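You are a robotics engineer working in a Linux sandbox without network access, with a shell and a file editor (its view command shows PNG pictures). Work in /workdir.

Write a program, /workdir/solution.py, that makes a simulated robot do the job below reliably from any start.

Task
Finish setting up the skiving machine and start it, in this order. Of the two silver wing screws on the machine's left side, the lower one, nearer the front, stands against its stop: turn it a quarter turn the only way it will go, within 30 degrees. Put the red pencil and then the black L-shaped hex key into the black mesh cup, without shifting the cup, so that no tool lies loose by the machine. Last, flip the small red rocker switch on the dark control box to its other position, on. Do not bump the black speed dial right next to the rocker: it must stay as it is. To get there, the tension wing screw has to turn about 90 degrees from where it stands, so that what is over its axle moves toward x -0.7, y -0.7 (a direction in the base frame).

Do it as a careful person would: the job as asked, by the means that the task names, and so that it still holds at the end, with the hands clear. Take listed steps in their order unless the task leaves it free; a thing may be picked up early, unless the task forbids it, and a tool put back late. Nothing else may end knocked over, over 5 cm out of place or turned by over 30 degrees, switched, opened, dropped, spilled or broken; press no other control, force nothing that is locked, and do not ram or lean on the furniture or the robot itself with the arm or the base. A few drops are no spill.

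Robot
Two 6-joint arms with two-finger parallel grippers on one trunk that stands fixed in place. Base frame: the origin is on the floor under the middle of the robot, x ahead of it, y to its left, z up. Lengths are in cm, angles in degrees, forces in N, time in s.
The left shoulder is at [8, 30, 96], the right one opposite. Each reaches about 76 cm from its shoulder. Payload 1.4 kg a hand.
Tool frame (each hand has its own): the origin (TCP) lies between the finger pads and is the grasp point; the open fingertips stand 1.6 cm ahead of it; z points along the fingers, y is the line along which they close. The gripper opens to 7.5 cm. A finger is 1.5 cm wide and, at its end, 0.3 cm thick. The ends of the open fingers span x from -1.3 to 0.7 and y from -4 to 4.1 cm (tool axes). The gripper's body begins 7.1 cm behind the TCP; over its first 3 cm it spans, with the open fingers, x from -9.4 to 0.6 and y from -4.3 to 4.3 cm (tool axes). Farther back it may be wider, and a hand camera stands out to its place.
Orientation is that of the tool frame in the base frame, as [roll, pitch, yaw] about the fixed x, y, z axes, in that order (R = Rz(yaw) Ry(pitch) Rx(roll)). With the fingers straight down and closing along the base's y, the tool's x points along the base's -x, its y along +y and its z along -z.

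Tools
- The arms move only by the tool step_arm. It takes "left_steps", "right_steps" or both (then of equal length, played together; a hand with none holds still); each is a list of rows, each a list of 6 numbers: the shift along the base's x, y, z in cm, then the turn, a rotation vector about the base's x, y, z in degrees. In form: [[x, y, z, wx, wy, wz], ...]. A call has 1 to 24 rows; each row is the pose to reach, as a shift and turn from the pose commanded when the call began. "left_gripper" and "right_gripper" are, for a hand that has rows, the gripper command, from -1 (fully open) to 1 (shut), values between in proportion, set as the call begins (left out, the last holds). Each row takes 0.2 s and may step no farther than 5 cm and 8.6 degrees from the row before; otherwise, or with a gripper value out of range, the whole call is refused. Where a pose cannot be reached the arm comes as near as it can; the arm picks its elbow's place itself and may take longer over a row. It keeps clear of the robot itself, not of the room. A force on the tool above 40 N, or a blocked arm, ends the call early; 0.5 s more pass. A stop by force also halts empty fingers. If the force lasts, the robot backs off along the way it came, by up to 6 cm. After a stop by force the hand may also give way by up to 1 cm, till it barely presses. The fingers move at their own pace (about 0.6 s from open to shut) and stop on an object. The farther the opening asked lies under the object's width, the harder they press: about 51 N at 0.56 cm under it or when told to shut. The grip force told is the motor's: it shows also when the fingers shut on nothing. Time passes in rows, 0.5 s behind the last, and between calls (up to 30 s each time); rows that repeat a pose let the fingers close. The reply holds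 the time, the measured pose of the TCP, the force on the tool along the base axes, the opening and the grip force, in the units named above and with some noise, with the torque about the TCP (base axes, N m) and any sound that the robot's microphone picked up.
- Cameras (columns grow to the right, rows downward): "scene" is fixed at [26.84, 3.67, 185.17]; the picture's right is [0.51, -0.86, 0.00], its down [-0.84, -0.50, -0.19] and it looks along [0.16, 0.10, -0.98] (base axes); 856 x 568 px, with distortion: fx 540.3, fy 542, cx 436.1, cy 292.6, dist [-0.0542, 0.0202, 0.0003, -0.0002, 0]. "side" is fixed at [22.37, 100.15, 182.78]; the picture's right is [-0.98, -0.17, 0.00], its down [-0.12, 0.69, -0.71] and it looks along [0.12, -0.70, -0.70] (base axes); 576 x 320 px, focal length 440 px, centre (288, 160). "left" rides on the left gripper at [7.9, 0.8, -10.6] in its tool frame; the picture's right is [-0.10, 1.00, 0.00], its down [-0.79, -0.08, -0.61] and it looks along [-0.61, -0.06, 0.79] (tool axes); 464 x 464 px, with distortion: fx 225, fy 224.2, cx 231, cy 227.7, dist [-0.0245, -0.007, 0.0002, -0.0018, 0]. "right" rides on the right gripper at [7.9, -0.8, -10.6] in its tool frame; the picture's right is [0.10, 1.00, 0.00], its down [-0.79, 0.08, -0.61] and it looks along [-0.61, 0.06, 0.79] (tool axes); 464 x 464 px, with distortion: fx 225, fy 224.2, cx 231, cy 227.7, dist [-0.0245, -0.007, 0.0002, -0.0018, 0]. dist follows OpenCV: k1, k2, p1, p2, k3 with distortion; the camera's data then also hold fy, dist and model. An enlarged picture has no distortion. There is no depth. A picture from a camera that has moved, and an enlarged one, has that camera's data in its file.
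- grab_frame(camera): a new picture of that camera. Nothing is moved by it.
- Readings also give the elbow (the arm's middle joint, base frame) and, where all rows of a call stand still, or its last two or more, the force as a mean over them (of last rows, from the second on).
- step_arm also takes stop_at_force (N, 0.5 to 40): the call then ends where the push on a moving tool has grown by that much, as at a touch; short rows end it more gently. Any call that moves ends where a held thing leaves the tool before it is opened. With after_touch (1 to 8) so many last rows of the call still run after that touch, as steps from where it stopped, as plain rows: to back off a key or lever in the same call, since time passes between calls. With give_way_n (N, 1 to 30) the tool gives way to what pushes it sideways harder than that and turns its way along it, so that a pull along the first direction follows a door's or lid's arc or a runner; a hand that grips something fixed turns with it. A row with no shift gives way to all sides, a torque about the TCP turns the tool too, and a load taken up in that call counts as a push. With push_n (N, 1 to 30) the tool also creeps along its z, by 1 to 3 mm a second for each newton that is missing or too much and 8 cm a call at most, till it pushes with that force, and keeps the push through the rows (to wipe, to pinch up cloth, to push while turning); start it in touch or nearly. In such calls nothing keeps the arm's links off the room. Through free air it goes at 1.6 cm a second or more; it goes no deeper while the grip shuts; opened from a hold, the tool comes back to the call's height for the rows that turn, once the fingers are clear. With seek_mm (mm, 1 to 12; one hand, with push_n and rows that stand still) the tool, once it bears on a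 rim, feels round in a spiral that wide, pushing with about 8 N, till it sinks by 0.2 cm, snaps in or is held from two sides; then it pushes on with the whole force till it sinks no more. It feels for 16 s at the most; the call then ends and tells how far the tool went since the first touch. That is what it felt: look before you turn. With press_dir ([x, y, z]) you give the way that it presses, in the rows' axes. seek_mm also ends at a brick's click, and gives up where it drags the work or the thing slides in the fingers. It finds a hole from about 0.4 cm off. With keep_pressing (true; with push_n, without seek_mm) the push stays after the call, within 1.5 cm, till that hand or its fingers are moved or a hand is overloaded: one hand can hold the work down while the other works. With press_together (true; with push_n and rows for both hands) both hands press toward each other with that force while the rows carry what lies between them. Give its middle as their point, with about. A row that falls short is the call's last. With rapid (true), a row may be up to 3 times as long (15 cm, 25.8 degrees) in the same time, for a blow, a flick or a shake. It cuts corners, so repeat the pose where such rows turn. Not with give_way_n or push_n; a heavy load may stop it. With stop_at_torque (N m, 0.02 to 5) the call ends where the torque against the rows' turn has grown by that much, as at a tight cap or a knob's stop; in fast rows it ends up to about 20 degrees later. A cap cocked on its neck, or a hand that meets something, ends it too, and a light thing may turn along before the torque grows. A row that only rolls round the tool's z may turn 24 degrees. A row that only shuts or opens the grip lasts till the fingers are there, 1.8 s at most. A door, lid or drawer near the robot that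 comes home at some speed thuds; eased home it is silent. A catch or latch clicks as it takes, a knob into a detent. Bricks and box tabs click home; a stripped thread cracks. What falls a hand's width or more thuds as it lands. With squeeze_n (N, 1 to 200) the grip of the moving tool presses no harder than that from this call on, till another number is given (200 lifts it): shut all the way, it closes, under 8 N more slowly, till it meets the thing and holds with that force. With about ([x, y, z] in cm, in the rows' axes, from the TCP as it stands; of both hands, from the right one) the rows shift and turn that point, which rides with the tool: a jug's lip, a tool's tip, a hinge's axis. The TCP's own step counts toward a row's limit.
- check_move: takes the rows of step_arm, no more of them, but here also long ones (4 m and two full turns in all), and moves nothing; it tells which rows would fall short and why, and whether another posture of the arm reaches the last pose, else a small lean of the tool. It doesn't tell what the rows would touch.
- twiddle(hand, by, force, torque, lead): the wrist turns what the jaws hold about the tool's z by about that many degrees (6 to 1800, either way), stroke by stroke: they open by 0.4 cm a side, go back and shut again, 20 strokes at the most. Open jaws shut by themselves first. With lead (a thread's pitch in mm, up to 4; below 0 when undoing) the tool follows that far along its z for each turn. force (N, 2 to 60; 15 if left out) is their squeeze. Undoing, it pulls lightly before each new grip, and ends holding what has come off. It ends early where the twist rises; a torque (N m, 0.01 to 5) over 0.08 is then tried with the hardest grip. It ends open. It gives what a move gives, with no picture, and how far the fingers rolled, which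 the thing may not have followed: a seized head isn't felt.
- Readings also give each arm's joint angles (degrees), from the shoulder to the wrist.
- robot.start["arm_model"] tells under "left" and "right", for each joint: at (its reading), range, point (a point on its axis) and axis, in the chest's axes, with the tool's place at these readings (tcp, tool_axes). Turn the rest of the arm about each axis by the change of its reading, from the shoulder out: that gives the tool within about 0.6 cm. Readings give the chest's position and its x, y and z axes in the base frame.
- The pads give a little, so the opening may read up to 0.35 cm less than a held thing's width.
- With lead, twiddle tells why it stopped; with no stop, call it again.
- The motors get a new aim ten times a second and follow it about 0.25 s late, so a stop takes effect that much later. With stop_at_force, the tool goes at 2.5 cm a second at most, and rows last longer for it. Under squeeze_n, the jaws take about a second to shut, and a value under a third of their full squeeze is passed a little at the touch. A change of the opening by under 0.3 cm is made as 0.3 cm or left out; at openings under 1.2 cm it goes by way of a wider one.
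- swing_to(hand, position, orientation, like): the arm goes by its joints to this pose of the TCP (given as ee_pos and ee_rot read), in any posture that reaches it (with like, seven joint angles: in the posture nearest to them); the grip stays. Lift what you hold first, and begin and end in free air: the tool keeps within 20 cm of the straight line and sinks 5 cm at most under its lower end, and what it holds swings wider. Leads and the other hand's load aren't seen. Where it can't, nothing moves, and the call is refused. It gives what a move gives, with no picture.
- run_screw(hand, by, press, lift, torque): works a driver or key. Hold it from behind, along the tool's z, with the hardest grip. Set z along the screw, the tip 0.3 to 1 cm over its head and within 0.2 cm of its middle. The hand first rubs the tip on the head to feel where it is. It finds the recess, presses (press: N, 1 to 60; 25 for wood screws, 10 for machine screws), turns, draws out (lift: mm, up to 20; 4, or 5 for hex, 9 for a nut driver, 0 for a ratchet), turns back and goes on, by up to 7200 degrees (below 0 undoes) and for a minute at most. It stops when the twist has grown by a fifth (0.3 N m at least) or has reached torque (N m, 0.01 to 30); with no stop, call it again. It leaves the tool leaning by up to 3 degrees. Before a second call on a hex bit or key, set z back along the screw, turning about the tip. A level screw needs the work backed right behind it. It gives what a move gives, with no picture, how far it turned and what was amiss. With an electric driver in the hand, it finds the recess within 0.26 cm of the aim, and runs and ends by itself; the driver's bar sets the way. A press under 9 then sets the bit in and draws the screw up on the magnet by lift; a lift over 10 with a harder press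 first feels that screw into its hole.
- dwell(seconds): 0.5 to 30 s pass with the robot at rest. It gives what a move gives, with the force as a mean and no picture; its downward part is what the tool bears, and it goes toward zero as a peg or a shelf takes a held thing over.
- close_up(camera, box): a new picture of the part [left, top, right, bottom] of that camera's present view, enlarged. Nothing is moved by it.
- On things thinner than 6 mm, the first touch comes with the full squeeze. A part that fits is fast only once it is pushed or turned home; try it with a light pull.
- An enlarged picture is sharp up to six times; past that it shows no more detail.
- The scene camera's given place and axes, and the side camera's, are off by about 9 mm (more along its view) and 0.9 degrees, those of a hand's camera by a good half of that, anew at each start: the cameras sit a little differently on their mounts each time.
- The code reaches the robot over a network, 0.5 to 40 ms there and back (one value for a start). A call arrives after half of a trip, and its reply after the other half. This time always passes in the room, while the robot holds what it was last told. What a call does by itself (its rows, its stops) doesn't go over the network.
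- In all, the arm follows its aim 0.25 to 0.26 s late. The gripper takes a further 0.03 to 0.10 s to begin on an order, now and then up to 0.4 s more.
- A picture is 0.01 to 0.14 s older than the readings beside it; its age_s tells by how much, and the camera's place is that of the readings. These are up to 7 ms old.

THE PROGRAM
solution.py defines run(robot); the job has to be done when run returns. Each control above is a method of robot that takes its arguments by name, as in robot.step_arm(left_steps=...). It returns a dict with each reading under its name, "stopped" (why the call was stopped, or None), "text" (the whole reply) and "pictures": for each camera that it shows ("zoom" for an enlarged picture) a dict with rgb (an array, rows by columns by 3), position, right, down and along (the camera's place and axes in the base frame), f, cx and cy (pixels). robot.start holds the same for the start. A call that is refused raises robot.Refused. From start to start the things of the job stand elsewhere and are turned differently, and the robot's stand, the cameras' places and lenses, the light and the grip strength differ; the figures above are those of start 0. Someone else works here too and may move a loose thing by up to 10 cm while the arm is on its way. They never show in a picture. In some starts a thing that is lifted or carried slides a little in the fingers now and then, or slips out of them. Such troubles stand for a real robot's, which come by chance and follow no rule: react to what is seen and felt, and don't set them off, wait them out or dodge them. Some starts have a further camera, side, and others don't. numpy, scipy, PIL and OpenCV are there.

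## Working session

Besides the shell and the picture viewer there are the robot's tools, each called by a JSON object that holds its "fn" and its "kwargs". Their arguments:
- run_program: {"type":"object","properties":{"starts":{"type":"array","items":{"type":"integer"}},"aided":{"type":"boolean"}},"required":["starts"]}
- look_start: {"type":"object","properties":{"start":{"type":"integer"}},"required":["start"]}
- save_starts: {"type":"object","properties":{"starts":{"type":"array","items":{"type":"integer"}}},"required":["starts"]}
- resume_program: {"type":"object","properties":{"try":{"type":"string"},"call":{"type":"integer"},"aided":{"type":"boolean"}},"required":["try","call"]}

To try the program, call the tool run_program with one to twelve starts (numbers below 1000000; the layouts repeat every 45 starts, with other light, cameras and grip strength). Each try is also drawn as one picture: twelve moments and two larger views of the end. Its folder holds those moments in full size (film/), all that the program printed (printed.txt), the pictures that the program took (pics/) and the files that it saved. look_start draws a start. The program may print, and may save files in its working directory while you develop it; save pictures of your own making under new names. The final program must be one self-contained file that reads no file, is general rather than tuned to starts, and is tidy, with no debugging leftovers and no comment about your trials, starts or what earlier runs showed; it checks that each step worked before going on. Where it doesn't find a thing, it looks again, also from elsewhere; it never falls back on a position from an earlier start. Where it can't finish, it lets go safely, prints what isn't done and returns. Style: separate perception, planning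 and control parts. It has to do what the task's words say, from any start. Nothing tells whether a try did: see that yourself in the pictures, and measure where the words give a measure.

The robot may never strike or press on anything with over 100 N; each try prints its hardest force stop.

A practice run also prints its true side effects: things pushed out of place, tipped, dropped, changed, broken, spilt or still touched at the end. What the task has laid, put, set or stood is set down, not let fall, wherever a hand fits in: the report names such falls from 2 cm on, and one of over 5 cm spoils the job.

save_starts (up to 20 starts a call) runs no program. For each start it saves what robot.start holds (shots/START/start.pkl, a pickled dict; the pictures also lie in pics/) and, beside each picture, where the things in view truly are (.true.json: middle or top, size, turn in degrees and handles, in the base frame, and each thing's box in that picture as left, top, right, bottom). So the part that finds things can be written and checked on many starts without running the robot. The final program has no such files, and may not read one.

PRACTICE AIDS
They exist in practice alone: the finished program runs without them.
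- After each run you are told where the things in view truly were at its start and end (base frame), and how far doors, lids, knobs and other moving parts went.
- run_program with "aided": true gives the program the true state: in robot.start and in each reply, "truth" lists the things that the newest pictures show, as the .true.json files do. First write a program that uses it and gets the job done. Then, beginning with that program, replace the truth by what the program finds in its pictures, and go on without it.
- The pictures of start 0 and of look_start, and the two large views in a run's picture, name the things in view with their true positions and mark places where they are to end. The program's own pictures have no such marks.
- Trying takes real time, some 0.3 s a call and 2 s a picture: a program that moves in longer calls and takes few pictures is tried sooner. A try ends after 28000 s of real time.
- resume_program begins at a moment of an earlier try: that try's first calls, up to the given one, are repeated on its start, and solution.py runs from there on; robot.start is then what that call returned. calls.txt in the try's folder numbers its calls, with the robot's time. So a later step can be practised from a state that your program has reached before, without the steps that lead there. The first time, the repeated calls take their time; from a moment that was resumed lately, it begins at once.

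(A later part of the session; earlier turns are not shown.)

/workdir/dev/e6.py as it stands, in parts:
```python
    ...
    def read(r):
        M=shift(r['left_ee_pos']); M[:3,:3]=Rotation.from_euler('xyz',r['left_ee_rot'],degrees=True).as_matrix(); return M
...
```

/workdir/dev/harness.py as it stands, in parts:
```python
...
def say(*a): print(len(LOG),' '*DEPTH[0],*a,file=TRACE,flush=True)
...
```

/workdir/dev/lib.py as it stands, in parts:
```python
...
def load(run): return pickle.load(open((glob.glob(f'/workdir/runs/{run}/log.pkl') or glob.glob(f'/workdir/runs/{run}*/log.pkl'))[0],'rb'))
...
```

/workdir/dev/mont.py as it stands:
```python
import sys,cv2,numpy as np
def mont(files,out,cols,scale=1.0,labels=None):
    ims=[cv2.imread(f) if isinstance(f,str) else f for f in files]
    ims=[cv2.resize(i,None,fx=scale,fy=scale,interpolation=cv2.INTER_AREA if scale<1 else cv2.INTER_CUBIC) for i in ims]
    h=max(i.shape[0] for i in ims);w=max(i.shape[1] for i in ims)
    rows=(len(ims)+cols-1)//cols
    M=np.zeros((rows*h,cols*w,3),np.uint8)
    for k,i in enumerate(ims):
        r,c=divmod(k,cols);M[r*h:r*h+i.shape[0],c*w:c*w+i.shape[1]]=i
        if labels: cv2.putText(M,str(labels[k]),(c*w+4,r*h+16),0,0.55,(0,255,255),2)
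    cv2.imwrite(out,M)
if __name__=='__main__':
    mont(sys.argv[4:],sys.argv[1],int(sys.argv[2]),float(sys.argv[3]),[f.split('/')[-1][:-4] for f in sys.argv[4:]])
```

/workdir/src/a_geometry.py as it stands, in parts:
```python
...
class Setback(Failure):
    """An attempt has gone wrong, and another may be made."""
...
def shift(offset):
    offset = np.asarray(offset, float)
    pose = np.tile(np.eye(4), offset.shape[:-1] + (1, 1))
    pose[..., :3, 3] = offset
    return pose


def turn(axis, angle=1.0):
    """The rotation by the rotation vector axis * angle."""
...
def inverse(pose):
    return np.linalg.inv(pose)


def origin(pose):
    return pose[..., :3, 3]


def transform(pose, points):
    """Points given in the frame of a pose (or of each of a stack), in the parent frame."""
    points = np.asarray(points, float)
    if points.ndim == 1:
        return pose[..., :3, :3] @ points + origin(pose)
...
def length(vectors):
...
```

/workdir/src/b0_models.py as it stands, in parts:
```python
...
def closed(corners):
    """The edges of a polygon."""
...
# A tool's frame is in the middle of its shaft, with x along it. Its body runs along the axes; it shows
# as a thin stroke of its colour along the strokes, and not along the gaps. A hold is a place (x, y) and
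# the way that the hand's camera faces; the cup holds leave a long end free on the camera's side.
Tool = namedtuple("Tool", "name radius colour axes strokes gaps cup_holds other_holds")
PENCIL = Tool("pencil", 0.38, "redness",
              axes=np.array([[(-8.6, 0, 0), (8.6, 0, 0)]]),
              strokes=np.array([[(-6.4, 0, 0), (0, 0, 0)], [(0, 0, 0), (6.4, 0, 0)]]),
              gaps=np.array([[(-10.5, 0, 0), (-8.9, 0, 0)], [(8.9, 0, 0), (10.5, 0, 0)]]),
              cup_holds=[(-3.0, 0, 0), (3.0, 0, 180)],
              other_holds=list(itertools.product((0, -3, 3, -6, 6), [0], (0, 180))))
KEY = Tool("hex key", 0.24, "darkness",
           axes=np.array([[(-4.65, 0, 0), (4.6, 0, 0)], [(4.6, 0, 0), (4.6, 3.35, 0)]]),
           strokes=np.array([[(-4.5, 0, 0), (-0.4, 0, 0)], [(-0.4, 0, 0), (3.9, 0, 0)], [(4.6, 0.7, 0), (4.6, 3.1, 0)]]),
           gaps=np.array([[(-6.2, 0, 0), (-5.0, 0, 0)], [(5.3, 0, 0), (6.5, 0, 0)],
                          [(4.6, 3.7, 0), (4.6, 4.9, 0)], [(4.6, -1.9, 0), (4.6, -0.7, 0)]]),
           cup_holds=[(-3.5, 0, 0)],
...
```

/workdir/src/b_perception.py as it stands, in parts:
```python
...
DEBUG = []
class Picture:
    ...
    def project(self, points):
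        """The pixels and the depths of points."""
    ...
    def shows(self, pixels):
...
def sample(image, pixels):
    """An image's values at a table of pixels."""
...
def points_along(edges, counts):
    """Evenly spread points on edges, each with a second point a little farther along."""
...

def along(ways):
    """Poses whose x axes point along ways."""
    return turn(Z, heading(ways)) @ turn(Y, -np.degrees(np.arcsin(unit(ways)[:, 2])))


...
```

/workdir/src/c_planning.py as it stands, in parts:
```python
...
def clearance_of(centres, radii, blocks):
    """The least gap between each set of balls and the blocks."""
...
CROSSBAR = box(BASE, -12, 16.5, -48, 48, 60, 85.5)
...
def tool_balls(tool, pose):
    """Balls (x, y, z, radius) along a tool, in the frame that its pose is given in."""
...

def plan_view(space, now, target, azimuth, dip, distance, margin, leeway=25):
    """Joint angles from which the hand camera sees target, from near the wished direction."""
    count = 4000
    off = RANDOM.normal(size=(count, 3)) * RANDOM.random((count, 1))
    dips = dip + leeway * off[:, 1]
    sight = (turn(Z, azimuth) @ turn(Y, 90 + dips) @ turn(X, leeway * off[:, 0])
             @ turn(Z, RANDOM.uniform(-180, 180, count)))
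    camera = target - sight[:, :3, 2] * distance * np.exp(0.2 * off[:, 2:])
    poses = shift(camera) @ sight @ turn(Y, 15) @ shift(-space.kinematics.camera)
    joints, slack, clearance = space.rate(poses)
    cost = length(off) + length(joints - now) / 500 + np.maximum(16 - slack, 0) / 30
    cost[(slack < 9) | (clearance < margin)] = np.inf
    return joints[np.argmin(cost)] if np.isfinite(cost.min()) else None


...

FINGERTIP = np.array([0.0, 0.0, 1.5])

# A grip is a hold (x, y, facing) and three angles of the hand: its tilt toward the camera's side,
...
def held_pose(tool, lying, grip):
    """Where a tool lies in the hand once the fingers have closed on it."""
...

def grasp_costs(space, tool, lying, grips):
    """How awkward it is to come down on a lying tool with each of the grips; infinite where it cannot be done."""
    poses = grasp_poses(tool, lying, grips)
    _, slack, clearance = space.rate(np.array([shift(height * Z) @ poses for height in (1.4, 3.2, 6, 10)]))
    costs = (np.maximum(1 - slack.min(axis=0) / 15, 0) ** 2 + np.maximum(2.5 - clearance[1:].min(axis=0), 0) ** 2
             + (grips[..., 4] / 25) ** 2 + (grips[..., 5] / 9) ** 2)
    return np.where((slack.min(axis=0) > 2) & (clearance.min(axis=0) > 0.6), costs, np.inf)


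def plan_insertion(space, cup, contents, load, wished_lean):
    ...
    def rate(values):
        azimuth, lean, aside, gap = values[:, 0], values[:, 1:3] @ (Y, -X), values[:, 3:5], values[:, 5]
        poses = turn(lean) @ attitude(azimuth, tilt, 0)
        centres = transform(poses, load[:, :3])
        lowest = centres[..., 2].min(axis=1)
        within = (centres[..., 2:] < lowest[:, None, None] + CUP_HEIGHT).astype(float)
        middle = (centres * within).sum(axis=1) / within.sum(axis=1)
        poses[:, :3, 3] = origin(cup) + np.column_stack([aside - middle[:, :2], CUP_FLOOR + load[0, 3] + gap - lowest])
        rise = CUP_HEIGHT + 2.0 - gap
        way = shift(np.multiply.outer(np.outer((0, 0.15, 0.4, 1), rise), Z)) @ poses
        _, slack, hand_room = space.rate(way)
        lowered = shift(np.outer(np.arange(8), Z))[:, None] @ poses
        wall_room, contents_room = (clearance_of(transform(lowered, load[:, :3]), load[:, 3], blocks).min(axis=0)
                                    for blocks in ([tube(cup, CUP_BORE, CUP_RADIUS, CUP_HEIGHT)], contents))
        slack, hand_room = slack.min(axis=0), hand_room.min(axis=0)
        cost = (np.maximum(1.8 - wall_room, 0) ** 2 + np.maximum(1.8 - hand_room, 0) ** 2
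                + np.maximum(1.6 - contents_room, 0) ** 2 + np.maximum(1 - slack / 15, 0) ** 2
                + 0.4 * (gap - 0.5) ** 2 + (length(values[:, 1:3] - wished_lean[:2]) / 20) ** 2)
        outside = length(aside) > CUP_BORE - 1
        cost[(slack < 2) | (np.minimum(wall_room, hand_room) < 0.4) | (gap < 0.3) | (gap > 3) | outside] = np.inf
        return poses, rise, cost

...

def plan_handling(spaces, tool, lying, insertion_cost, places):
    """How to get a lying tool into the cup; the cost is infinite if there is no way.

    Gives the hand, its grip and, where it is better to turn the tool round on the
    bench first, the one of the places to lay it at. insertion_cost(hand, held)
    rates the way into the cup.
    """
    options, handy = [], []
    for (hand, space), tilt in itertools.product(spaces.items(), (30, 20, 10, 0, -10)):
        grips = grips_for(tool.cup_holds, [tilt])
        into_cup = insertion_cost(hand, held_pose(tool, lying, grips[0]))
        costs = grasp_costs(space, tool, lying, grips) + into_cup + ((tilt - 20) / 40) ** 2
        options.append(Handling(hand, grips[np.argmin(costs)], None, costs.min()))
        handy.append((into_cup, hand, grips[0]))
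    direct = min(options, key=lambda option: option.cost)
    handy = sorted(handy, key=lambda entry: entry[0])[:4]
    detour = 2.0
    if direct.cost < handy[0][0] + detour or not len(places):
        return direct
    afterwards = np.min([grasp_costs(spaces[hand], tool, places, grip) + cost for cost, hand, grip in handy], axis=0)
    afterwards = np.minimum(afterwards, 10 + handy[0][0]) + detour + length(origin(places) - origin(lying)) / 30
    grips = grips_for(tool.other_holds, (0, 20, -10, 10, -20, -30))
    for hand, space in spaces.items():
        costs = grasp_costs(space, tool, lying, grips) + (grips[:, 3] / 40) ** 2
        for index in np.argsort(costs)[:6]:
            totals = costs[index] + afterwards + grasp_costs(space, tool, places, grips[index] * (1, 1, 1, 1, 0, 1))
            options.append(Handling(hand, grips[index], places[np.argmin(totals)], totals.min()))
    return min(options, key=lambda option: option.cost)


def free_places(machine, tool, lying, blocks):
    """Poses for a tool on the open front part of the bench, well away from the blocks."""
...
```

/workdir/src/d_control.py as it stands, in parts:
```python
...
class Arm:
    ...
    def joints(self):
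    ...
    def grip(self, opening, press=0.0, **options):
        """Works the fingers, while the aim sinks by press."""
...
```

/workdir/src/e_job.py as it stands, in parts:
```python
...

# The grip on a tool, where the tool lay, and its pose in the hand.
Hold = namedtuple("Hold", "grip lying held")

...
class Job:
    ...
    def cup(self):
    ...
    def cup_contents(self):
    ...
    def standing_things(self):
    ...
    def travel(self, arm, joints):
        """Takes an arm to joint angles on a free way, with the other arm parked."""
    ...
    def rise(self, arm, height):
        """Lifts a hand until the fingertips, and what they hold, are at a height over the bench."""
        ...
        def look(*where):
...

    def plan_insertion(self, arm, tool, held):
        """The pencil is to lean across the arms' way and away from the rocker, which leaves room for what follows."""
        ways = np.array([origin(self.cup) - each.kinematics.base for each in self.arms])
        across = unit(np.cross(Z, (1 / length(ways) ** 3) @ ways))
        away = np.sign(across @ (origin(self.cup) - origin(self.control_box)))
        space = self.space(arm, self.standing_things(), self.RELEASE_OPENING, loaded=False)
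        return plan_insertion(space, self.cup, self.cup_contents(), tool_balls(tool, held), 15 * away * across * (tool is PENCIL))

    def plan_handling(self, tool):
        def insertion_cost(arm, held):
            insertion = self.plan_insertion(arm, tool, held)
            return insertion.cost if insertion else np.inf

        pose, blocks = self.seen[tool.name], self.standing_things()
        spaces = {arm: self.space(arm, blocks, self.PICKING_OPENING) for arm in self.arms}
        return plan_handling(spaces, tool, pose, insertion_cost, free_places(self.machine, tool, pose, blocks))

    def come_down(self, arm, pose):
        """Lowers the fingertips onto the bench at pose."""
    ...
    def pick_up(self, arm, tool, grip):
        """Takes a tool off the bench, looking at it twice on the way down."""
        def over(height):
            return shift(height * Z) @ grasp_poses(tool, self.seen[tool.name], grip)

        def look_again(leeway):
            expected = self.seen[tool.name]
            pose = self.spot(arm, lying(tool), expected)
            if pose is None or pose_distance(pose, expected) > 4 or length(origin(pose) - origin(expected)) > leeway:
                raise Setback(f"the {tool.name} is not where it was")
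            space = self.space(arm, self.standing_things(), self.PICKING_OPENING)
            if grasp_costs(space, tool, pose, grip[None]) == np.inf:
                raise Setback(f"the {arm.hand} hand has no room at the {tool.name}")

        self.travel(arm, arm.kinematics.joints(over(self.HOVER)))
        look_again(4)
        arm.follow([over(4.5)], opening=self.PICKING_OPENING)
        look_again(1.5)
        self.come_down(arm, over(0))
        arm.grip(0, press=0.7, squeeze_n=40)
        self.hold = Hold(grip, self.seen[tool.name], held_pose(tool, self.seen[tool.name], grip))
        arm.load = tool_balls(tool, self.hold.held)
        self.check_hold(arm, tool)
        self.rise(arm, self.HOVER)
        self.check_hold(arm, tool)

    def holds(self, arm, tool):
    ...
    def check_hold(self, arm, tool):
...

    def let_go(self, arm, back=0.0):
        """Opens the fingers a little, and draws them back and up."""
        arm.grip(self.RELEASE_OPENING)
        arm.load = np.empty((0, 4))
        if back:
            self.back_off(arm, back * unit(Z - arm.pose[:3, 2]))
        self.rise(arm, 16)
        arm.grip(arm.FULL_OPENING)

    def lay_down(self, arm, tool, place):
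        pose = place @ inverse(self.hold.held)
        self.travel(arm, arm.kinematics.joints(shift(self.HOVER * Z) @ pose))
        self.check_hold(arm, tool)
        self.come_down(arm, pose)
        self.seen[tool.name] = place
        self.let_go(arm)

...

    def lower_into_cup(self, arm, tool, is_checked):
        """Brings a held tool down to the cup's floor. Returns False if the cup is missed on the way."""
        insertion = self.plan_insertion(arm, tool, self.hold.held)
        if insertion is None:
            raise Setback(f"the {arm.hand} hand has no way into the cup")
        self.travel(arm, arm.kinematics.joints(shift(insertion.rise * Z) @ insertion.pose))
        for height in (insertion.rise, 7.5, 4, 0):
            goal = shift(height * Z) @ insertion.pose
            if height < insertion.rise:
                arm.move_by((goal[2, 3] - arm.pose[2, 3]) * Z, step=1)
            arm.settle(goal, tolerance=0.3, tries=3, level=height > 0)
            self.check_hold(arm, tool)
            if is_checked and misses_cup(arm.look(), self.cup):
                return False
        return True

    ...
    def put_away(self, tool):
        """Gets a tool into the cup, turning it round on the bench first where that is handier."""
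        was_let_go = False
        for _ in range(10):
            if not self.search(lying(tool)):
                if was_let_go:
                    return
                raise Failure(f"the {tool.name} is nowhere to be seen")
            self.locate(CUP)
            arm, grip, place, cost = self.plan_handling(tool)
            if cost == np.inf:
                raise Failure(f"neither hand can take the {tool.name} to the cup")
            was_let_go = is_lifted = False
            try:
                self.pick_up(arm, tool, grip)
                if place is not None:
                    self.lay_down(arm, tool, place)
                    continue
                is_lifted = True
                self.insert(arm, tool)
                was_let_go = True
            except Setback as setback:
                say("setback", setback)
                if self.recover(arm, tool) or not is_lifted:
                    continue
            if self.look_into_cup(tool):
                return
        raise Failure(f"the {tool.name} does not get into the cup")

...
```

```bash
cd /workdir && cat dev/harness.py dev/f3.py mk.sh dev/t36.py dev/holds.py dev/lib.py
```

```text
import pickle,sys,time
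LOG=[]; TRUTH={}
np.set_printoptions(precision=2,suppress=True,linewidth=200)
class Spy:
    "records everything"
    def __init__(s,robot):
        s.r=robot; s.start=robot.start; s.Refused=robot.Refused; s.tag=''; s.last=None; s.note(robot.start)
    def note(s,r):
        for t in r.get('truth') or []: TRUTH[t['name']]=t
    def __getattr__(s,name):
        f=getattr(s.r,name)
        def g(**kw):
            r=f(**kw); fr=sys._getframe(1); st=[]
            while fr: st.append(fr.f_code.co_name); fr=fr.f_back
            st=[n for n in st[::-1] if n!='g']
            e=dict(kind=name,tag=s.tag,kw=kw,r={k:v for k,v in r.items() if k!='pictures'},stack=st[st.index('run'):])
            if r.get('pictures'): e['pic']=list(r['pictures'].values())[0]; e['read']=s.last; s.note(r)
            else: s.last=e['r']
            for l in r['text'].splitlines():
                if l.startswith('heard'): say(l)
            LOG.append(e); return r
        return g
_look=Arm.look
JOB=[]
def look(self,*a,**k):
    p=_look(self,*a,**k); J=JOB[0]
    LOG[-1].update(camera=self.camera,tool=self.pose,clear=np.packbits(p.clear),opening=self.opening,seen=dict(J.seen),machine=J.calibration and J.machine,
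                   hold=tuple(J.hold) if len(self.load) else None); return p
Arm.look=look
_init=Job.__init__
def init(self,robot): _init(self,robot); JOB[:]=[self]
Job.__init__=init
_run=run
def run(robot):
    global RANDOM; RANDOM=np.random.default_rng(int(robot.start['pictures']['scene']['rgb'].sum()))
    try: (main if 'main' in globals() else _run)(Spy(robot))
    finally: pickle.dump(LOG,open('log.pkl','wb')); say('END cpu',round(time.process_time()),'t',LOG[-1]['r'].get('t'))
TRACE=open('trace.txt','w'); DEPTH=[0]
def say(*a): print(len(LOG),' '*DEPTH[0],*a,file=TRACE,flush=True)
def brief(v):
    if isinstance(v,np.ndarray) and v.shape==(4,4): return f'<{origin(v).round(1)} {heading(v[:3,0]):.0f}>'
    if isinstance(v,np.ndarray): return str(v.round(1))
    if isinstance(v,Arm): return v.hand[0].upper()
    if isinstance(v,Fit): return f'{v.found}/{v.share:.2f}'
    if hasattr(v,'name'): return v.name
    if isinstance(v,(tuple,list)): return '('+' '.join(map(brief,v))+')'
    if isinstance(v,(float,np.floating)): return f'{v:.2f}'
    return str(v)[:30]
def traced(cls,name,extra=None,enter=False):
    f=getattr(cls,name)
    def g(self,*a,**k):
        if enter: say('>',name,*map(brief,a))
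        DEPTH[0]+=1; n=len(DEBUG)
        try: r=f(self,*a,**k)
        except Failure as x: say('!!',name,x); raise
        finally: DEPTH[0]-=1
        if extra or not enter: say(name,*(() if enter else map(brief,a[:2])),'=',brief(r),extra(self,a,r,n) if extra else '')
        return r
    setattr(cls,name,g)
def tr(name):
    t=TRUTH.get({'cup':'pen pot','control box':'skiver switch','screw':'tension wing screw'}.get(name,name))
    return t and (f"T{t['centre']} {t['now']}" if 'now' in t else f"T{t['centre']} {t.get('yaw')} {t.get('tilt')}")
def armstate(A): return f"{brief(A.pose)} aim-{(origin(A.aim)-origin(A.pose)).round(1)} w{A.opening} F{A.reading('force')}"
traced(Job,'spot',lambda s,a,r,n:f'{brief(DEBUG[n:])} {tr(a[1].name)}')
traced(Job,'look_into_cup',lambda s,a,r,n:f"{brief([d for d in DEBUG[n:] if not isinstance(d,Fit)])} {brief(s.in_cup and origin(s.in_cup[0].pose))} {tr('pencil')} {tr('cup')}")
traced(Job,'look_at_wings',lambda s,a,r,n:f"{brief(DEBUG[n:])} {tr('screw')}")
traced(Job,'look_at_rocker',lambda s,a,r,n:f"{brief(DEBUG[-1])} {tr('control box')}")
traced(Job,'plan_stroke'); traced(Job,'plan_handling'); traced(Job,'come_down',lambda s,a,r,n:armstate(a[0]))
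traced(Job,'lower_into_cup',lambda s,a,r,n:brief(DEBUG[n:]))
traced(Job,'plan_press',lambda s,a,r,n:r and f'dip {np.degrees(np.arcsin(-r.pose[2,2])):.0f}')
for n in ('ratchet','pick_up','insert','lay_down','put_away','recover','press_rocker'): traced(Job,n,enter=True)
_play=Arm.play
def play(self,*a,**k):
    try: r=_play(self,*a,**k)
    except Setback as x:
        if 'changed by as much' not in str(x): say('STOP',x,armstate(self))
        raise
    if 'press_down' in LOG[-1]['stack']: say('press',armstate(self))
    return r
Arm.play=play
_face=Job.face
def face(self,arm,target,*a,**k):
    r=_face(self,arm,target,*a,**k)
    if not r: say('no face',brief(arm),brief(target))
    return r
Job.face=face
_pi=Job.plan_insertion
def pi(self,arm,tool,held):
    r=_pi(self,arm,tool,held)
    if len(arm.load) and r: say('insertion',brief(r),'dip',np.degrees(np.arcsin(-r.pose[2,2])).round(),'gap',round(11.8-r.rise,1))
    return r
Job.plan_insertion=pi
_rw=read_wings
def read_wings(p,m): LOG[-1].update(tag=f'wing{len(LOG)}',M=m); return _rw(p,m)
_holds=Job.check_hold
def holds(self,arm,tool):
    arm.look(); LOG[-1].update(tag=f'hold{len(LOG)}',name=tool.name); say('hold',tr(tool.name),armstate(arm)); return _holds(self,arm,tool)
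Job.check_hold=holds
#!/bin/sh
# mk.sh PARTS...: library + harness + dev parts -> solution.py
cd /workdir; cat src/*.py dev/harness.py $(for p in "$@"; do echo dev/$p.py; done) > solution.py; python3 -m py_compile solution.py
from holds import *
H=pickle.load(open('/workdir/dev/holds.pkl','rb'))
TIP={'pencil':np.linspace((6.6,-.2,0),(6.6,.2,0),8),'hex key':np.linspace((4.84,1.2,0),(4.84,3.0,0),8)}
def steps(p,tool,poses):
    far=np.array([np.sign(poses[0,0,0]),1,1])
    (a,_),(b,_)=(p.project(transform(poses,(TIP[tool.name]+d*X)*far)) for d in (-.15,.15))
    c=getattr(p,tool.colour)
    return (np.tanh(np.maximum(sample(c,a)-sample(c,b),0)/.4)*p.shows(b)).mean(1)
grp=[]
for h in H:
    if h['k']==0: grp.append([])
    grp[-1].append(h)
S=np.arange(-3,3,.05); TH=np.arange(-15,50,.5)
for g in grp:
    tool=PENCIL if g[0]['tool']=='pencil' else KEY; held=g[0]['held']; P=[]
    for h in g:
        p=logpic(h['e']); p.pose=inverse(h['e']['tool'])@p.pose; p.clear[:]=1; P.append(p)
    far=np.sign(held[0,0]); poses=held@shift(np.outer(S*far,X)); sc=steps(P[0],tool,poses); 
    if sc.max()>.4: held=poses[sc.argmax()]
    out=f"{g[0]['run']:12} {tool.name[:3]} t{g[0]['e']['hold'][0][3]:3.0f} s={S[sc.argmax()]:5.2f}({sc.max():.2f}) |"
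    poses=turned(held,TH); A=[steps(p,tool,poses) for p in P]
    for h,sc in list(zip(g,A))[1:7]: out+=f" {TH[sc.argmax()]:3.0f}({sc.max():.2f})"
    if len(A)>5: sc=np.mean(A[3:6],axis=0); out+=f" || {TH[sc.argmax()]:3.0f}({sc.max():.2f}) rival {sc[np.abs(TH-TH[sc.argmax()])>5].max():.2f}"
    print(out)
from lib import *
import os
PIV=np.array([0,0,1.1])
def turned(held,th): return shift(PIV)@turn(Y,-np.asarray(th,float))@shift(-PIV)@held
def collect(runs):
    H=[]
    for run in runs:
        run=os.path.basename(run)
        if not os.path.exists(f'/workdir/runs/{run}/log.pkl'): continue
        last=None
        for i,e in enumerate(load(run)):
            if e['tag'].startswith('hold') and e.get('hold') and e['opening']>.2:
                t=thing(e,e['name']); tool=PENCIL if e['name']=='pencil' else KEY; g=e['hold'][0]
                if not t or tuple(g[:3]) not in tool.cup_holds: continue
                held=held_pose(tool,e['hold'][1],g)
                first='pick_up' in e['stack'] and transform(e['tool'],FINGERTIP)[2]<81
                if first: R0=inverse(e['tool'])@turn(Z,t['yaw'])@turn(X,60*round(t['tilt']/60)); k=0
                th=np.arange(-20,60,.5); W=e['tool']@turn(Y,-th)@R0
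                miss=np.hypot(wrapped(heading(W[:,:3,0])-t['yaw'])*length(W[:,:2,0]),np.degrees(np.arccos(W[:,2,2]))-t['tilt'])
                H.append(dict(run=run,i=i,k=k,e=e,tool=tool,held=held,th=th[miss.argmin()],miss=miss.min(),where='bench' if first else e['stack'][-2])); k+=1
    return H
if __name__=='__main__':
    H=collect(sys.argv[1:]); pickle.dump([{**h,'tool':h['tool'].name} for h in H],open('/workdir/dev/holds.pkl','wb'))
    for h in H:
        if h['k']==0: print(f"\n{h['run']} {h['tool'].name[:3]} {h['e']['pic']['rgb'].shape[0]}",end=' ')
        if h['k']<7: print(f"{h['i']}:{h['th']:.0f}({h['miss']:.0f})",end=' ')
    ims=[bgr(logpic(h['e']),1.2) for h in H if h['tool'] is KEY and h['k']==3]
    mont([i[:len(i)//2,len(i)//4:-len(i)//4] for i in ims],'/workdir/v/a.png',5,300/(len(ims[0])//2),[f"{h['run']} {h['i']}" for h in H if h['tool'] is KEY and h['k']==3])
import sys,pickle,glob,time; sys.path.insert(0,'/workdir/dev')
from mont import mont
_src=''.join(open(f).read() for f in sorted(glob.glob('/workdir/src/*.py')))
exec(compile(_src,'lib_src','exec'))
np.set_printoptions(precision=2,suppress=True,linewidth=200)
def load(run): return pickle.load(open((glob.glob(f'/workdir/runs/{run}/log.pkl') or glob.glob(f'/workdir/runs/{run}*/log.pkl'))[0],'rb'))
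def shots(run):
    L=load(run); return {e['tag']:e for e in L if 'pic' in e and e['tag']}
def bgr(p,gain=1.0):
    rgb=p.rgb if hasattr(p,'rgb') else p['rgb']
    return (255*(rgb[...,::-1]/255.)**(1/gain)).astype(np.uint8)
def draw(p,E,pose,scale=2,gain=1.3,labels=None,col=(0,255,0),im=None):
    if im is None: im=cv2.resize(bgr(p,gain),None,fx=scale,fy=scale,interpolation=cv2.INTER_CUBIC)
    uv,z=p.project(transform(pose,E)); uv=(uv+.5)*scale-.5
    for i,(e,d) in enumerate(zip(uv,z)):
        if d.min()<2 or np.abs(e).max()>5000: continue
        cv2.line(im,*[tuple(np.int32(x*16)) for x in e],col,1,cv2.LINE_AA,4)
        if labels is not None: cv2.putText(im,str(labels[i]),tuple(np.int32(e.mean(0))),0,.36,(0,0,255),1)
    return im
def read_pose(r,hand):
    M=shift(r[hand+'_ee_pos']); M[:3,:3]=Rotation.from_euler('xyz',r[hand+'_ee_rot'],degrees=True).as_matrix(); return M
def hull_hide(p,e):
    hand=e['kw']['camera']; tool=read_pose(e['read'],hand); h=e['read'][hand+'_grip_width']/2
    for s in (1,-1):
        p.hide(transform(tool,[(x,s*(h+y),z) for x,y,z in ((1.2,-.4,2.2),(1.2,.8,2.2),(-9.5,-.6,-5),(1,-.4,-6),(1,3,-5),(-9.5,3,-5),(1,3,-8))]))
    p.hide(transform(tool,[(x,y,z) for x in (1.2,-9) for y in (-4.8,4.8) for z in (-5.3,-12)]))
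def getpic(e):
    p=Picture.of(e['pic']); hull_hide(p,e); return p
RUNS=['008_start8']+[f'009_start{s}' for s in (0,22,1,5,13,31,20,11)]
def runM(run): return [e for e in load(run) if e['kind']=='M'][0]['M']
if __name__=='__main__':
    P=shots(sys.argv[1]); tags=sys.argv[4:] or list(P)
    mont([bgr(P[t]['pic']) for t in tags],'/workdir/v/a.png',int(sys.argv[2]),float(sys.argv[3]),tags)
def logpic(e):
    p=Picture.of(e['pic']); p.pose=e['camera']; p.clear=np.unpackbits(e['clear'])[:p.size**2].reshape(p.size,p.size).copy(); return p
def thing(e,name):
    t=[t for t in e['r'].get('truth') or [] if t['name']==name]; return t[0] if t else None
```

```bash
cd /workdir && python3 dev/t36.py; ls runs | tail -30 | tr '\n' ' '; cat dev/f3.py
```

```text
019_start0   pen t 10 s=-0.55(0.35) |
019_start0   pen t 10 s=-1.15(0.36) |  16(0.18)  16(0.26)  16(0.21)  16(0.23)  16(0.33)  40(0.69) ||  16(0.26) rival 0.10
019_start0   hex t 30 s=-0.35(0.97) |   0(0.98)   2(0.98)  -1(0.98)  -2(0.97)  -2(0.80)  -2(0.77) ||  -2(0.91) rival 0.41
019_start13  pen t 10 s= 1.00(0.85) |   0(0.87)   0(0.87)  -0(0.73)   1(0.76)  40(0.85)  -0(0.61) ||   0(0.70) rival 0.34
019_start13  hex t 30 s=-0.15(0.96) |   2(0.45)   0(0.97)  -2(0.76)  -0(0.97)   0(0.59)  -2(0.61) ||  -1(0.74) rival 0.37
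019_start7   pen t 20 s=-0.60(0.10) |  11(0.18)  45(0.19)  12(0.10)  -2(0.14)  18(0.82)   8(0.29) ||  18(0.30) rival 0.12
019_start7   hex t 30 s=-0.45(0.95) |  -1(0.98)  -3(0.99)  -4(1.00)  -4(1.00)  -4(0.97)  -4(0.98) ||  -4(0.99) rival 0.54
024_start0   pen t 10 s=-2.20(0.32) |   6(0.23)   7(0.19)   7(0.23)  29(0.12)  28(0.22)  36(0.74) ||  28(0.15) rival 0.14
024_start13  pen t 10 s= 1.05(0.85) |   2(0.87)   2(0.87)   2(0.78)   2(0.79)   1(0.61)   2(0.79) ||   2(0.72) rival 0.22
024_start19  pen t 10 s= 0.75(0.08) | -15(0.06)  40(0.10)  39(0.07) -10(0.28)  47(0.71)  40(0.53) ||  47(0.26) rival 0.19
024_start8   pen t 30 s= 0.55(0.84) |
024_start8   pen t 30 s= 0.15(0.77) |   0(0.76)   0(0.77)   0(0.60)   0(0.50)  16(0.75)   0(0.45) ||   0(0.52) rival 0.28
025_start0   pen t 10 s=-0.50(0.88) |   0(0.70)   0(0.94)   0(0.96)   0(0.96)   0(0.92)   0(0.92) ||   0(0.94) rival 0.06
025_start1   pen t 10 s=-0.25(0.78) |   0(0.88)   0(0.86)  -2(0.85)   0(0.81)   0(0.86)   0(0.79) ||   0(0.84) rival 0.61
025_start19  pen t 10 s= 1.05(0.83) |   0(0.89)   0(0.88)   0(0.88)   0(0.86)   0(0.76)   0(0.90) ||   0(0.83) rival 0.25
025_start8   pen t 30 s= 0.50(0.44) |   0(0.53)   0(0.78)   0(0.78)   0(0.77)   6(0.85)   0(0.81) ||   0(0.52) rival 0.32
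026_start0   pen t 10 s=-1.15(0.22) |  15(0.27)  14(0.09)  14(0.12)  49(0.13)  14(0.19)  16(0.57) ||  14(0.15) rival 0.08
026_start0   pen t 20 s=-0.20(0.95) |   0(0.95)   0(0.62)   0(0.93)   0(0.96)   0(0.89)  -0(0.85) ||   0(0.92) rival 0.23
026_start0   hex t 20 s= 0.10(0.94) |   0(0.97)   7(0.98)   2(0.96)  30(0.79)  48(0.82)  13(0.57) ||  -0(0.56) rival 0.50
027_start1   pen t 10 s=-0.20(0.90) |   1(0.93)   1(0.67)   0(0.89)   0(0.90)  44(0.85)  30(0.61) ||   2(0.87) rival 0.65
027_start19  pen t 10 s= 1.05(0.84) |   0(0.89)   0(0.87)   0(0.89)   0(0.91)   2(0.75)   0(0.87) ||   1(0.84) rival 0.20
027_start19  hex t 30 s= 0.05(0.96) |   0(0.97)   0(0.98)   0(1.00)  36(0.95)  -4(0.70)   0(1.00) ||   0(0.62) rival 0.56
027_start22  pen t 20 s=-0.35(0.96) |  20(0.95)  21(0.94)  21(0.89)  21(0.82)  20(0.94)  21(0.87) ||  21(0.88) rival 0.64
027_start22  hex t 30 s=-0.05(0.91) |  -0(0.95)   0(0.91)  -2(0.95)  -2(0.97)  -2(0.95)  -2(0.70) ||  -2(0.96) rival 0.39
027_start3   pen t 20 s=-0.35(0.94) |   0(0.96)   0(0.95)   0(0.93)   1(0.93)  23(0.80)   0(0.87) ||   0(0.86) rival 0.27
027_start3   hex t 30 s=-0.10(0.95) |   0(0.97)   2(0.92)  -1(0.87)  -0(0.84)  -3(0.96)  -4(0.95) ||  -2(0.84) rival 0.42
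027_start5   pen t 20 s= 0.75(0.89) |  16(0.84)  16(0.85)  16(0.76)  16(0.82)  20(0.85)  16(0.86) ||  16(0.53) rival 0.31
027_start5   hex t 30 s=-0.45(0.52) |   0(0.51)  -4(1.00)  -4(0.98)  -4(0.99)  -4(0.98)  -6(0.86) ||  -4(0.98) rival 0.57
027_start8   pen t 30 s= 0.55(0.80) |   0(0.80)   0(0.81)   0(0.72)   0(0.70)   1(0.82)   0(0.78) ||   0(0.74) rival 0.19
027_start8   hex t 30 s=-0.15(0.96) |  12(0.97)  12(0.94)   8(0.97)  10(0.97)  12(0.98)  12(0.95) ||  12(0.62) rival 0.43
016_start6 017_start6 018_start0 018_start19 018_start22 018_start6 019_start0 019_start13 019_start19 019_start7 020_start19 021_start19 022_start0 023_start0 023_start19 024_start0 024_start13 024_start19 024_start8 025_start0 025_start1 025_start19 025_start8 026_start0 027_start1 027_start19 027_start22 027_start3 027_start5 027_start8 _holds=Job.check_hold
def holds(self,arm,tool):
    arm.look(); LOG[-1].update(tag=f'hold{len(LOG)}',name=tool.name); say('hold',tr(tool.name),armstate(arm)); return _holds(self,arm,tool)
Job.check_hold=holds
```

```bash
cd /workdir && cat > dev/t37.py <<'EOF'
from lib import *
import os
for run in sorted(glob.glob('/workdir/runs/02[4-7]*')):
    if not os.path.exists(run+'/log.pkl'): continue
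    L=load(os.path.basename(run)); n=0
    for i,e in enumerate(L):
        if 'pic' in e and 'spot' in e['stack'] and 'camera' in e and 'put_away' in e['stack']:
            for name,tool in (('pencil',PENCIL),('hex key',KEY)):
                if name not in e['seen'] or 'look_again' not in e['stack']: continue
                if name=='pencil' and 'hex key' in e['seen']: continue
                c=origin(e['camera']); P=transform(e['seen'][name],tool.strokes.reshape(-1,3))
                line=c+np.linspace(0,1,30)[None,:,None]*(P-c)[:,None]
                cl=clearance_of(line,0,[CROSSBAR])
                if cl.min()<6 and n<8: n+=1; print(os.path.basename(run),i,name,c.round(1),origin(e['seen'][name]).round(1),cl.round(1))
EOF
python3 dev/t37.py; grep -n "pick_up\|spot hex\|spot L hex\|spot R hex" runs/027_start1/trace.txt | head -20
```

```text
025_start1 121 pencil [ 24.1  17.6 102.3] [26.7 15.6 78.4] [12.8  9.4  9.4  4.3]
025_start1 123 pencil [23.5 17.3 95.6] [26.1 15.4 78.4] [10.7  8.4  8.4  3.8]
027_start1 121 pencil [ 24.2  17.3 102.3] [26.7 15.3 78.4] [ 4.3  9.4  9.4 12.8]
027_start1 123 pencil [23.6 17.5 95.7] [26.1 15.5 78.4] [ 3.8  8.5  8.5 10.8]
027_start1 179 hex key [ 12.3  -2.4 101.1] [18.7  0.5 78.2] [0.7 0.2 0.2 0.  0.2 1.6]
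027_start1 181 hex key [12.2 -1.8 94.8] [18.6  1.  78.2] [0.  0.  0.  0.  0.  0.5]
027_start1 182 hex key [12.2 -1.8 94.8] [18.6  1.  78.2] [0.  0.  0.  0.  0.  0.5]
027_start1 196 hex key [ 12.4  -2.2 101.2] [18.7  0.7 78.2] [0.8 0.3 0.3 0.  0.2 1.7]
027_start1 198 hex key [12.2 -1.8 94.9] [18.6  1.1 78.2] [0.  0.  0.  0.  0.  0.5]
027_start1 199 hex key [12.2 -1.8 94.9] [18.6  1.1 78.2] [0.  0.  0.  0.  0.  0.5]
027_start19 166 hex key [ 16.6 -17.4 101.2] [ 22.2 -11.2  78.2] [1.7 3.6 3.6 5.5 5.5 4.6]
027_start19 168 hex key [ 16.7 -17.   95. ] [ 21.9 -10.9  78.2] [1.3 2.9 2.9 4.3 4.3 3.6]
027_start22 116 pencil [ 23.2  39.2 103. ] [22.8 38.5 78.4] [10.4  6.3  6.3  0.4]
027_start22 118 pencil [21.5 39.4 96.6] [21.3 38.7 78.4] [8.2 4.8 4.8 0. ]
027_start22 179 hex key [ 16.6  19.  102.2] [19.3 21.  78.2] [0.  1.8 1.8 3.6 3.6 2.3]
027_start22 181 hex key [17.  19.4 95.8] [19.7 21.5 78.2] [0.3 1.9 1.9 3.4 3.3 2.3]
027_start5 100 pencil [ 21.4  22.5 103.3] [21.7 21.7 78.4] [8.8 5.1 5.1 0. ]
027_start5 102 pencil [21.1 22.5 96.9] [21.5 21.9 78.4] [7.9 4.8 4.8 0. ]
027_start8 173 hex key [ 17.6 -17.6 101.9] [ 22.4 -20.7  78.2] [2.  4.1 4.1 6.1 6.7 7.5]
027_start8 175 hex key [ 17.5 -17.4  95.6] [ 22.3 -20.8  78.2] [1.9 3.5 3.5 5.  5.4 6. ]
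16:119   > pick_up L pencil [  3.   0. 180.  10.   0.   0.]
35:166   spot L hex key = <[18.8  0.8 78.2] -101> (0.94 0.89) T[20.3, 0.9, 78.2] -101.0 0
36:170   spot L hex key = None (0.73 0.67 0.73) T[20.3, 0.9, 78.2] -101.0 0
37:172   spot L hex key = <[18.7  0.5 78.2] -99> (0.82) T[20.3, 0.9, 78.2] -101.0 0
40:176   > pick_up L hex key [  4.6   2.4 -90.    0.    0.    0. ]
41:180    spot L hex key = <[18.6  1.  78.2] -101> (0.87) T[20.3, 0.9, 78.2] -101.0 0
42:183    spot L hex key = None (0.37 0.19) T[20.3, 0.9, 78.2] -101.0 0
43:183    !! pick_up the hex key is not where it was
46:189   spot L hex key = <[18.7  0.7 78.2] -99> (0.98) T[20.3, 0.9, 78.2] -101.0 0
49:193   > pick_up L hex key [  4.6   2.4 -90.    0.    0.    0. ]
50:197    spot L hex key = <[18.6  1.1 78.2] -101> (0.89) T[20.3, 0.9, 78.2] -101.0 0
51:200    spot L hex key = None (0.38 0.16) T[20.3, 0.9, 78.2] -101.0 0
52:200    !! pick_up the hex key is not where it was
55:206   spot L hex key = <[18.7  0.6 78.2] -99> (0.98) T[20.3, 0.9, 78.2] -101.0 0
58:210   > pick_up L hex key [  4.6   2.4 -90.    0.    0.    0. ]
59:214    spot L hex key = <[18.6  1.  78.2] -100> (0.87) T[20.3, 0.9, 78.2] -101.0 0
60:217    spot L hex key = None (0.38 0.23) T[20.3, 0.9, 78.2] -101.0 0
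61:217    !! pick_up the hex key is not where it was
64:223   spot L hex key = <[18.7  0.5 78.2] -100> (0.88) T[20.3, 0.9, 78.2] -101.0 0
67:227   > pick_up L hex key [  4.6   2.4 -90.    0.    0.    0. ]
```

```bash
cd /workdir && python3 - <<'EOF'
import re
def sub(path,a,b,n=1):
    s=open(path).read(); assert s.count(a)==n,(path,a,s.count(a)); open(path,'w').write(s.replace(a,b))
M='src/b0_models.py'
sub(M,'''# as a thin stroke of its colour along the strokes, and not along the gaps. A hold is a place (x, y) and
# the way that the hand's camera faces; the cup holds leave a long end free on the camera's side.
Tool = namedtuple("Tool", "name radius colour axes strokes gaps cup_holds other_holds")''',
'''# as a thin stroke of its colour along the strokes, as far as the ends, and not along the gaps. A hold is a
# place (x, y) and the way that the hand's camera faces; the cup holds leave a long end free on that side.
Tool = namedtuple("Tool", "name radius colour axes strokes ends gaps cup_holds other_holds")''')
sub(M,'''              gaps=np.array([[(-10.5''','''              ends=np.array([[(-6.6, -0.2, 0), (-6.6, 0.2, 0)], [(6.6, -0.2, 0), (6.6, 0.2, 0)]]),
              gaps=np.array([[(-10.5''')
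sub(M,'[(-3.0, 0, 0), (3.0, 0, 180)]','[(-2.0, 0, 0), (2.0, 0, 180)]')
sub(M,'''           gaps=np.array([[(-6.2''','''           ends=np.array([[(4.84, 1.2, 0), (4.84, 3.0, 0)]]),
           gaps=np.array([[(-6.2''')
P='src/b_perception.py'
sub(P,'''def along(ways):''','''def find_held(tool, pictures, poses):
    """The one of a held tool's poses at which its end is seen in the pictures, or None. All are in the hand's frame."""
    points = points_along(tool.ends, [8] * len(tool.ends))[0][0]
    scores = np.zeros(len(poses))
    for picture in pictures:
        inner, outer = (picture.project(transform(poses, points * (scale, 1, 1)))[0] for scale in (0.975, 1.025))
        colour = getattr(picture, tool.colour)
        steps = np.maximum(sample(colour, inner) - sample(colour, outer), 0) * picture.shows(outer)
        scores += np.tanh(steps / 0.4).sum(axis=1) / 8 / len(pictures)
    DEBUG.append((scores.argmax(), scores.max()))
    return poses[scores.argmax()] if scores.max() > 0.5 else None


def along(ways):''')
C='src/c_planning.py'
sub(C,'''def plan_view(space''','''def sight_room(cameras, target):
    """How far the robot's crossbar stays out of the lines of sight from cameras to target."""
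    return clearance_of(np.linspace(cameras, target, 30, axis=-2), 0, [CROSSBAR])


def plan_view(space''')
sub(C,'''    cost = length(off) + length(joints - now) / 500 + np.maximum(16 - slack, 0) / 30
''','''    cost = (length(off) + length(joints - now) / 500 + np.maximum(16 - slack, 0) / 30
            + np.maximum(3 - sight_room(camera, target), 0) / 2)
''')
sub(C,'''def grasp_costs(''','''def slid(held):
    """The poses that a tool may have in the fingers if it has been gripped farther up or down its shaft."""
    return held @ shift(np.outer(np.arange(-2.5, 2.5, 0.05), X))


def sagged(held):
    """The poses that a tool may take by turning between the pads."""
    return shift(PADS) @ turn(Y, np.arange(15, -50, -0.5)) @ shift(-PADS) @ held


def grasp_costs(''')
sub(C,'''FINGERTIP = np.array([0.0, 0.0, 1.5])
''','''FINGERTIP, PADS = np.array([0.0, 0.0, 1.5]), np.array([0.0, 0.0, 1.1])
''')
sub(C,'''def plan_handling(spaces, tool, lying, insertion_cost, places):''','''def plan_handling(spaces, tool, lying, insertion_cost, places, mishaps):''')
sub(C,'''    rates the way into the cup.
    """
''','''    rates the way into the cup. A hold that is among the mishaps (hand, grip) more
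    than once is shunned.
    """
    def picking_costs(hand, grips):
        repeats = sum((grips[:, :3] == grip[:3]).all(axis=1) for other, grip in mishaps if other is hand)
        return grasp_costs(spaces[hand], tool, lying, grips) + 1.5 * np.maximum(repeats - 1, 0)

''')
sub(C,'''    for (hand, space), tilt in itertools.product(spaces.items(), (30, 20, 10, 0, -10)):''','''    for hand, tilt in itertools.product(spaces, (30, 20, 10, 0, -10)):''')
sub(C,'''        costs = grasp_costs(space, tool, lying, grips) + into_cup''','''        costs = picking_costs(hand, grips) + into_cup''')
sub(C,'''        costs = grasp_costs(space, tool, lying, grips) + (grips[:, 3] / 40) ** 2''','''        costs = picking_costs(hand, grips) + (grips[:, 3] / 40) ** 2''')
D='src/d_control.py'
s=open(D).read()
s=s.rstrip('\n')+'''

    def look_at_load(self):
        """A picture from the hand camera, placed in the hand's frame."""
        picture = self.look()
        picture.pose = self.mount
        return picture
'''
open(D,'w').write(s)
J='src/e_job.py'
sub(J,'''# The grip on a tool, where the tool lay, and its pose in the hand.
''','''# The grip on a tool, where the tool lay, and its pose in the hand when the fingers had closed.
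''')
sub(J,'''    def plan_insertion(self, arm, tool, held):''','''    def plan_insertion(self, arm, tool, load):''')
sub(J,'''        return plan_insertion(space, self.cup, self.cup_contents(), tool_balls(tool, held), 15 * away * across * (tool is PENCIL))

    def plan_handling(self, tool):
        def insertion_cost(arm, held):
            insertion = self.plan_insertion(arm, tool, held)''','''        return plan_insertion(space, self.cup, self.cup_contents(), load, 15 * away * across * (tool is PENCIL))

    def plan_handling(self, tool, mishaps):
        def insertion_cost(arm, held):
            insertion = self.plan_insertion(arm, tool, tool_balls(tool, held))''')
sub(J,'''free_places(self.machine, tool, pose, blocks))

    def come_down''','''free_places(self.machine, tool, pose, blocks), mishaps)

    def come_down''')
sub(J,'''                raise Setback(f"the {tool.name} is not where it was")
            space = self.space(arm, self.standing_things(), self.PICKING_OPENING)
''','''                if sight_room(origin(arm.camera), origin(expected)) > 1:
                    raise Setback(f"the {tool.name} is not where it was")
                pose = self.seen[tool.name] = expected
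            space = self.space(arm, self.standing_things(), self.PICKING_OPENING)
''')
sub(J,'''        self.hold = Hold(grip, self.seen[tool.name], held_pose(tool, self.seen[tool.name], grip))
        arm.load = tool_balls(tool, self.hold.held)
        self.check_hold(arm, tool)
        self.rise(arm, self.HOVER)
        self.check_hold(arm, tool)
''','''        planned = held_pose(tool, self.seen[tool.name], grip)
        held = find_held(tool, [arm.look_at_load()], slid(planned))
        self.hold = Hold(grip, self.seen[tool.name], planned if held is None else held)
        arm.load = tool_balls(tool, self.hold.held)
        self.check_hold(arm, tool)
        self.rise(arm, self.HOVER)
        if self.has_sagged(arm, tool, [arm.look_at_load()]):
            self.rise(arm, self.HOVER)
''')
sub(J,'''    def let_go(self''','''    def has_sagged(self, arm, tool, pictures):
        """Whether pictures show that the held tool has turned between the pads; if so, the arm's load is set anew."""
        self.check_hold(arm, tool)
        held = find_held(tool, pictures, sagged(self.hold.held))
        if held is None or np.abs(tool_balls(tool, held) - arm.load).max() < 0.7:
            return False
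        arm.load = tool_balls(tool, held)
        return True

    def let_go(self''')
sub(J,'''        pose = place @ inverse(self.hold.held)
''','''        pose = place @ inverse(held_pose(tool, self.hold.lying, self.hold.grip))
''')
sub(J,'''    def lower_into_cup(self, arm, tool, is_checked):
        """Brings a held tool down to the cup's floor. Returns False if the cup is missed on the way."""
        insertion = self.plan_insertion(arm, tool, self.hold.held)
        if insertion is None:
            raise Setback(f"the {arm.hand} hand has no way into the cup")
        self.travel(arm, arm.kinematics.joints(shift(insertion.rise * Z) @ insertion.pose))
''','''    def come_over_cup(self, arm, tool):
        """Brings a held tool over the cup's mouth, allowing for how it hangs by then. Gives the way in."""
        for _ in range(3):
            insertion = self.plan_insertion(arm, tool, arm.load)
            if insertion is None:
                raise Setback(f"the {arm.hand} hand has no way into the cup")
            pictures = []
            for height in insertion.rise + np.array([4, 2, 0]):
                self.travel(arm, arm.kinematics.joints(shift(height * Z) @ insertion.pose))
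                pictures.append(arm.look_at_load())
            if not self.has_sagged(arm, tool, pictures):
                return insertion
        raise Setback(f"the {tool.name} does not stay put in the fingers")

    def lower_into_cup(self, arm, tool, is_checked):
        """Brings a held tool down to the cup's floor. Returns False if the cup is missed on the way."""
        insertion = self.come_over_cup(arm, tool)
''')
sub(J,'''        was_let_go = False
        for _ in range(10):''','''        was_let_go, mishaps = False, []
        for _ in range(10):''')
sub(J,'self.plan_handling(tool)\n','self.plan_handling(tool, mishaps)\n')
sub(J,'''                say("setback", setback)
''','''                say("setback", setback)
                mishaps.append((arm, grip))
''')
sub(C,'''        way = shift(np.multiply.outer(np.outer((0, 0.15, 0.4, 1), rise), Z)) @ poses''','''        way = shift(np.multiply.outer(np.outer((0, 0.15, 0.4, 1, 1.35), rise), Z)) @ poses''')
EOF
cat dev/t31.py dev/fake.py
```

```text
from fake import *
def rooms(J,arm,ins,load):
    lowered=shift(np.outer(np.arange(0,10,.25),Z))@ins.pose
    c=transform(lowered,load[:,:3])
    w=clearance_of(c,load[:,3],[tube(J.cup,CUP_BORE,CUP_RADIUS,CUP_HEIGHT)]).min(); p=clearance_of(c,load[:,3],J.cup_contents()).min()
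    sp=J.space(arm,J.standing_things(),2.4,loaded=False); _,sl,h=sp.rate(lowered)
    return np.array([w,p,h.min(),sl.min(),11.8-ins.rise,ins.cost])
for s in map(int,sys.argv[1:]):
    J=fake(s)
    if not J: continue
    c=origin(J.cup); way=sum(unit((c-a.kinematics.base)*(1,1,0)) for a in J.arms)
    across=unit(np.cross(Z,way)); away=np.sign(across@(c-origin(J.control_box))); h=heading(away*across)
    print(s,c[:2],'lean',round(h))
    for dh in (-25,0,25):
        J.in_cup=tool_blocks(PENCIL,lean_pose(h+dh)); out=''
        for arm in J.arms:
            for flip in (0,180):
                t0=time.time(); best=None
                for tilt in (30,20,10,0):
                    lying=shift((40,0,78.24))@turn(X,flip); held=held_pose(KEY,lying,grips_for(KEY.cup_holds,[tilt])[0]); ins=J.plan_insertion(arm,KEY,held)
                    if ins and (best is None or ins.cost<best[0].cost): best=ins,held,tilt
                out+=f' | {arm.hand[0]}{flip:3} '+(f't{best[2]:2} '+' '.join(f'{v:4.1f}' for v in rooms(J,arm,best[0],tool_balls(KEY,best[1]))) if best else ' '*33)
        print(f'{dh:4}',out)
from layouts import *
class FArm:
    FULL_OPENING=7.5
    def __init__(s,h): s.hand=h; s.kinematics=Kinematics(h); s.load=np.empty((0,4)); s.opening=7.5
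def fake(s):
    T=layout(s)
    if not all(n in T for n in('pen pot','skiver switch')): return None
    J=Job.__new__(Job); J.left,J.right=J.arms=[FArm('left'),FArm('right')]
    class C: pass
    J.calibration=C(); J.calibration.machine=machine_of(T); J.in_cup=[]; J.hold=None
    w=T['skiver switch']; d=np.array(T['speed dial']['pivot'])-w['pivot'] if 'speed dial' in T else None
    yaw=round(heading(np.array(w['axis']))+90)
    J.seen={'cup':shift([*T['pen pot']['centre'][:2],BENCH]),'control box':shift([*w['pivot'][:2],BENCH])@turn(Z,yaw)}
    J.T=T
    return J
def lean_pose(h,across=0):
    reach=CUP_BORE-PENCIL.radius
    foot=transform(turn(Z,h+180),(reach,0,.5)); way=transform(turn(Z,h+across),(reach,0,CUP_HEIGHT))-foot
    return shift(foot)@along(way[None])[0]@shift(PENCIL.axes[0,1])
```

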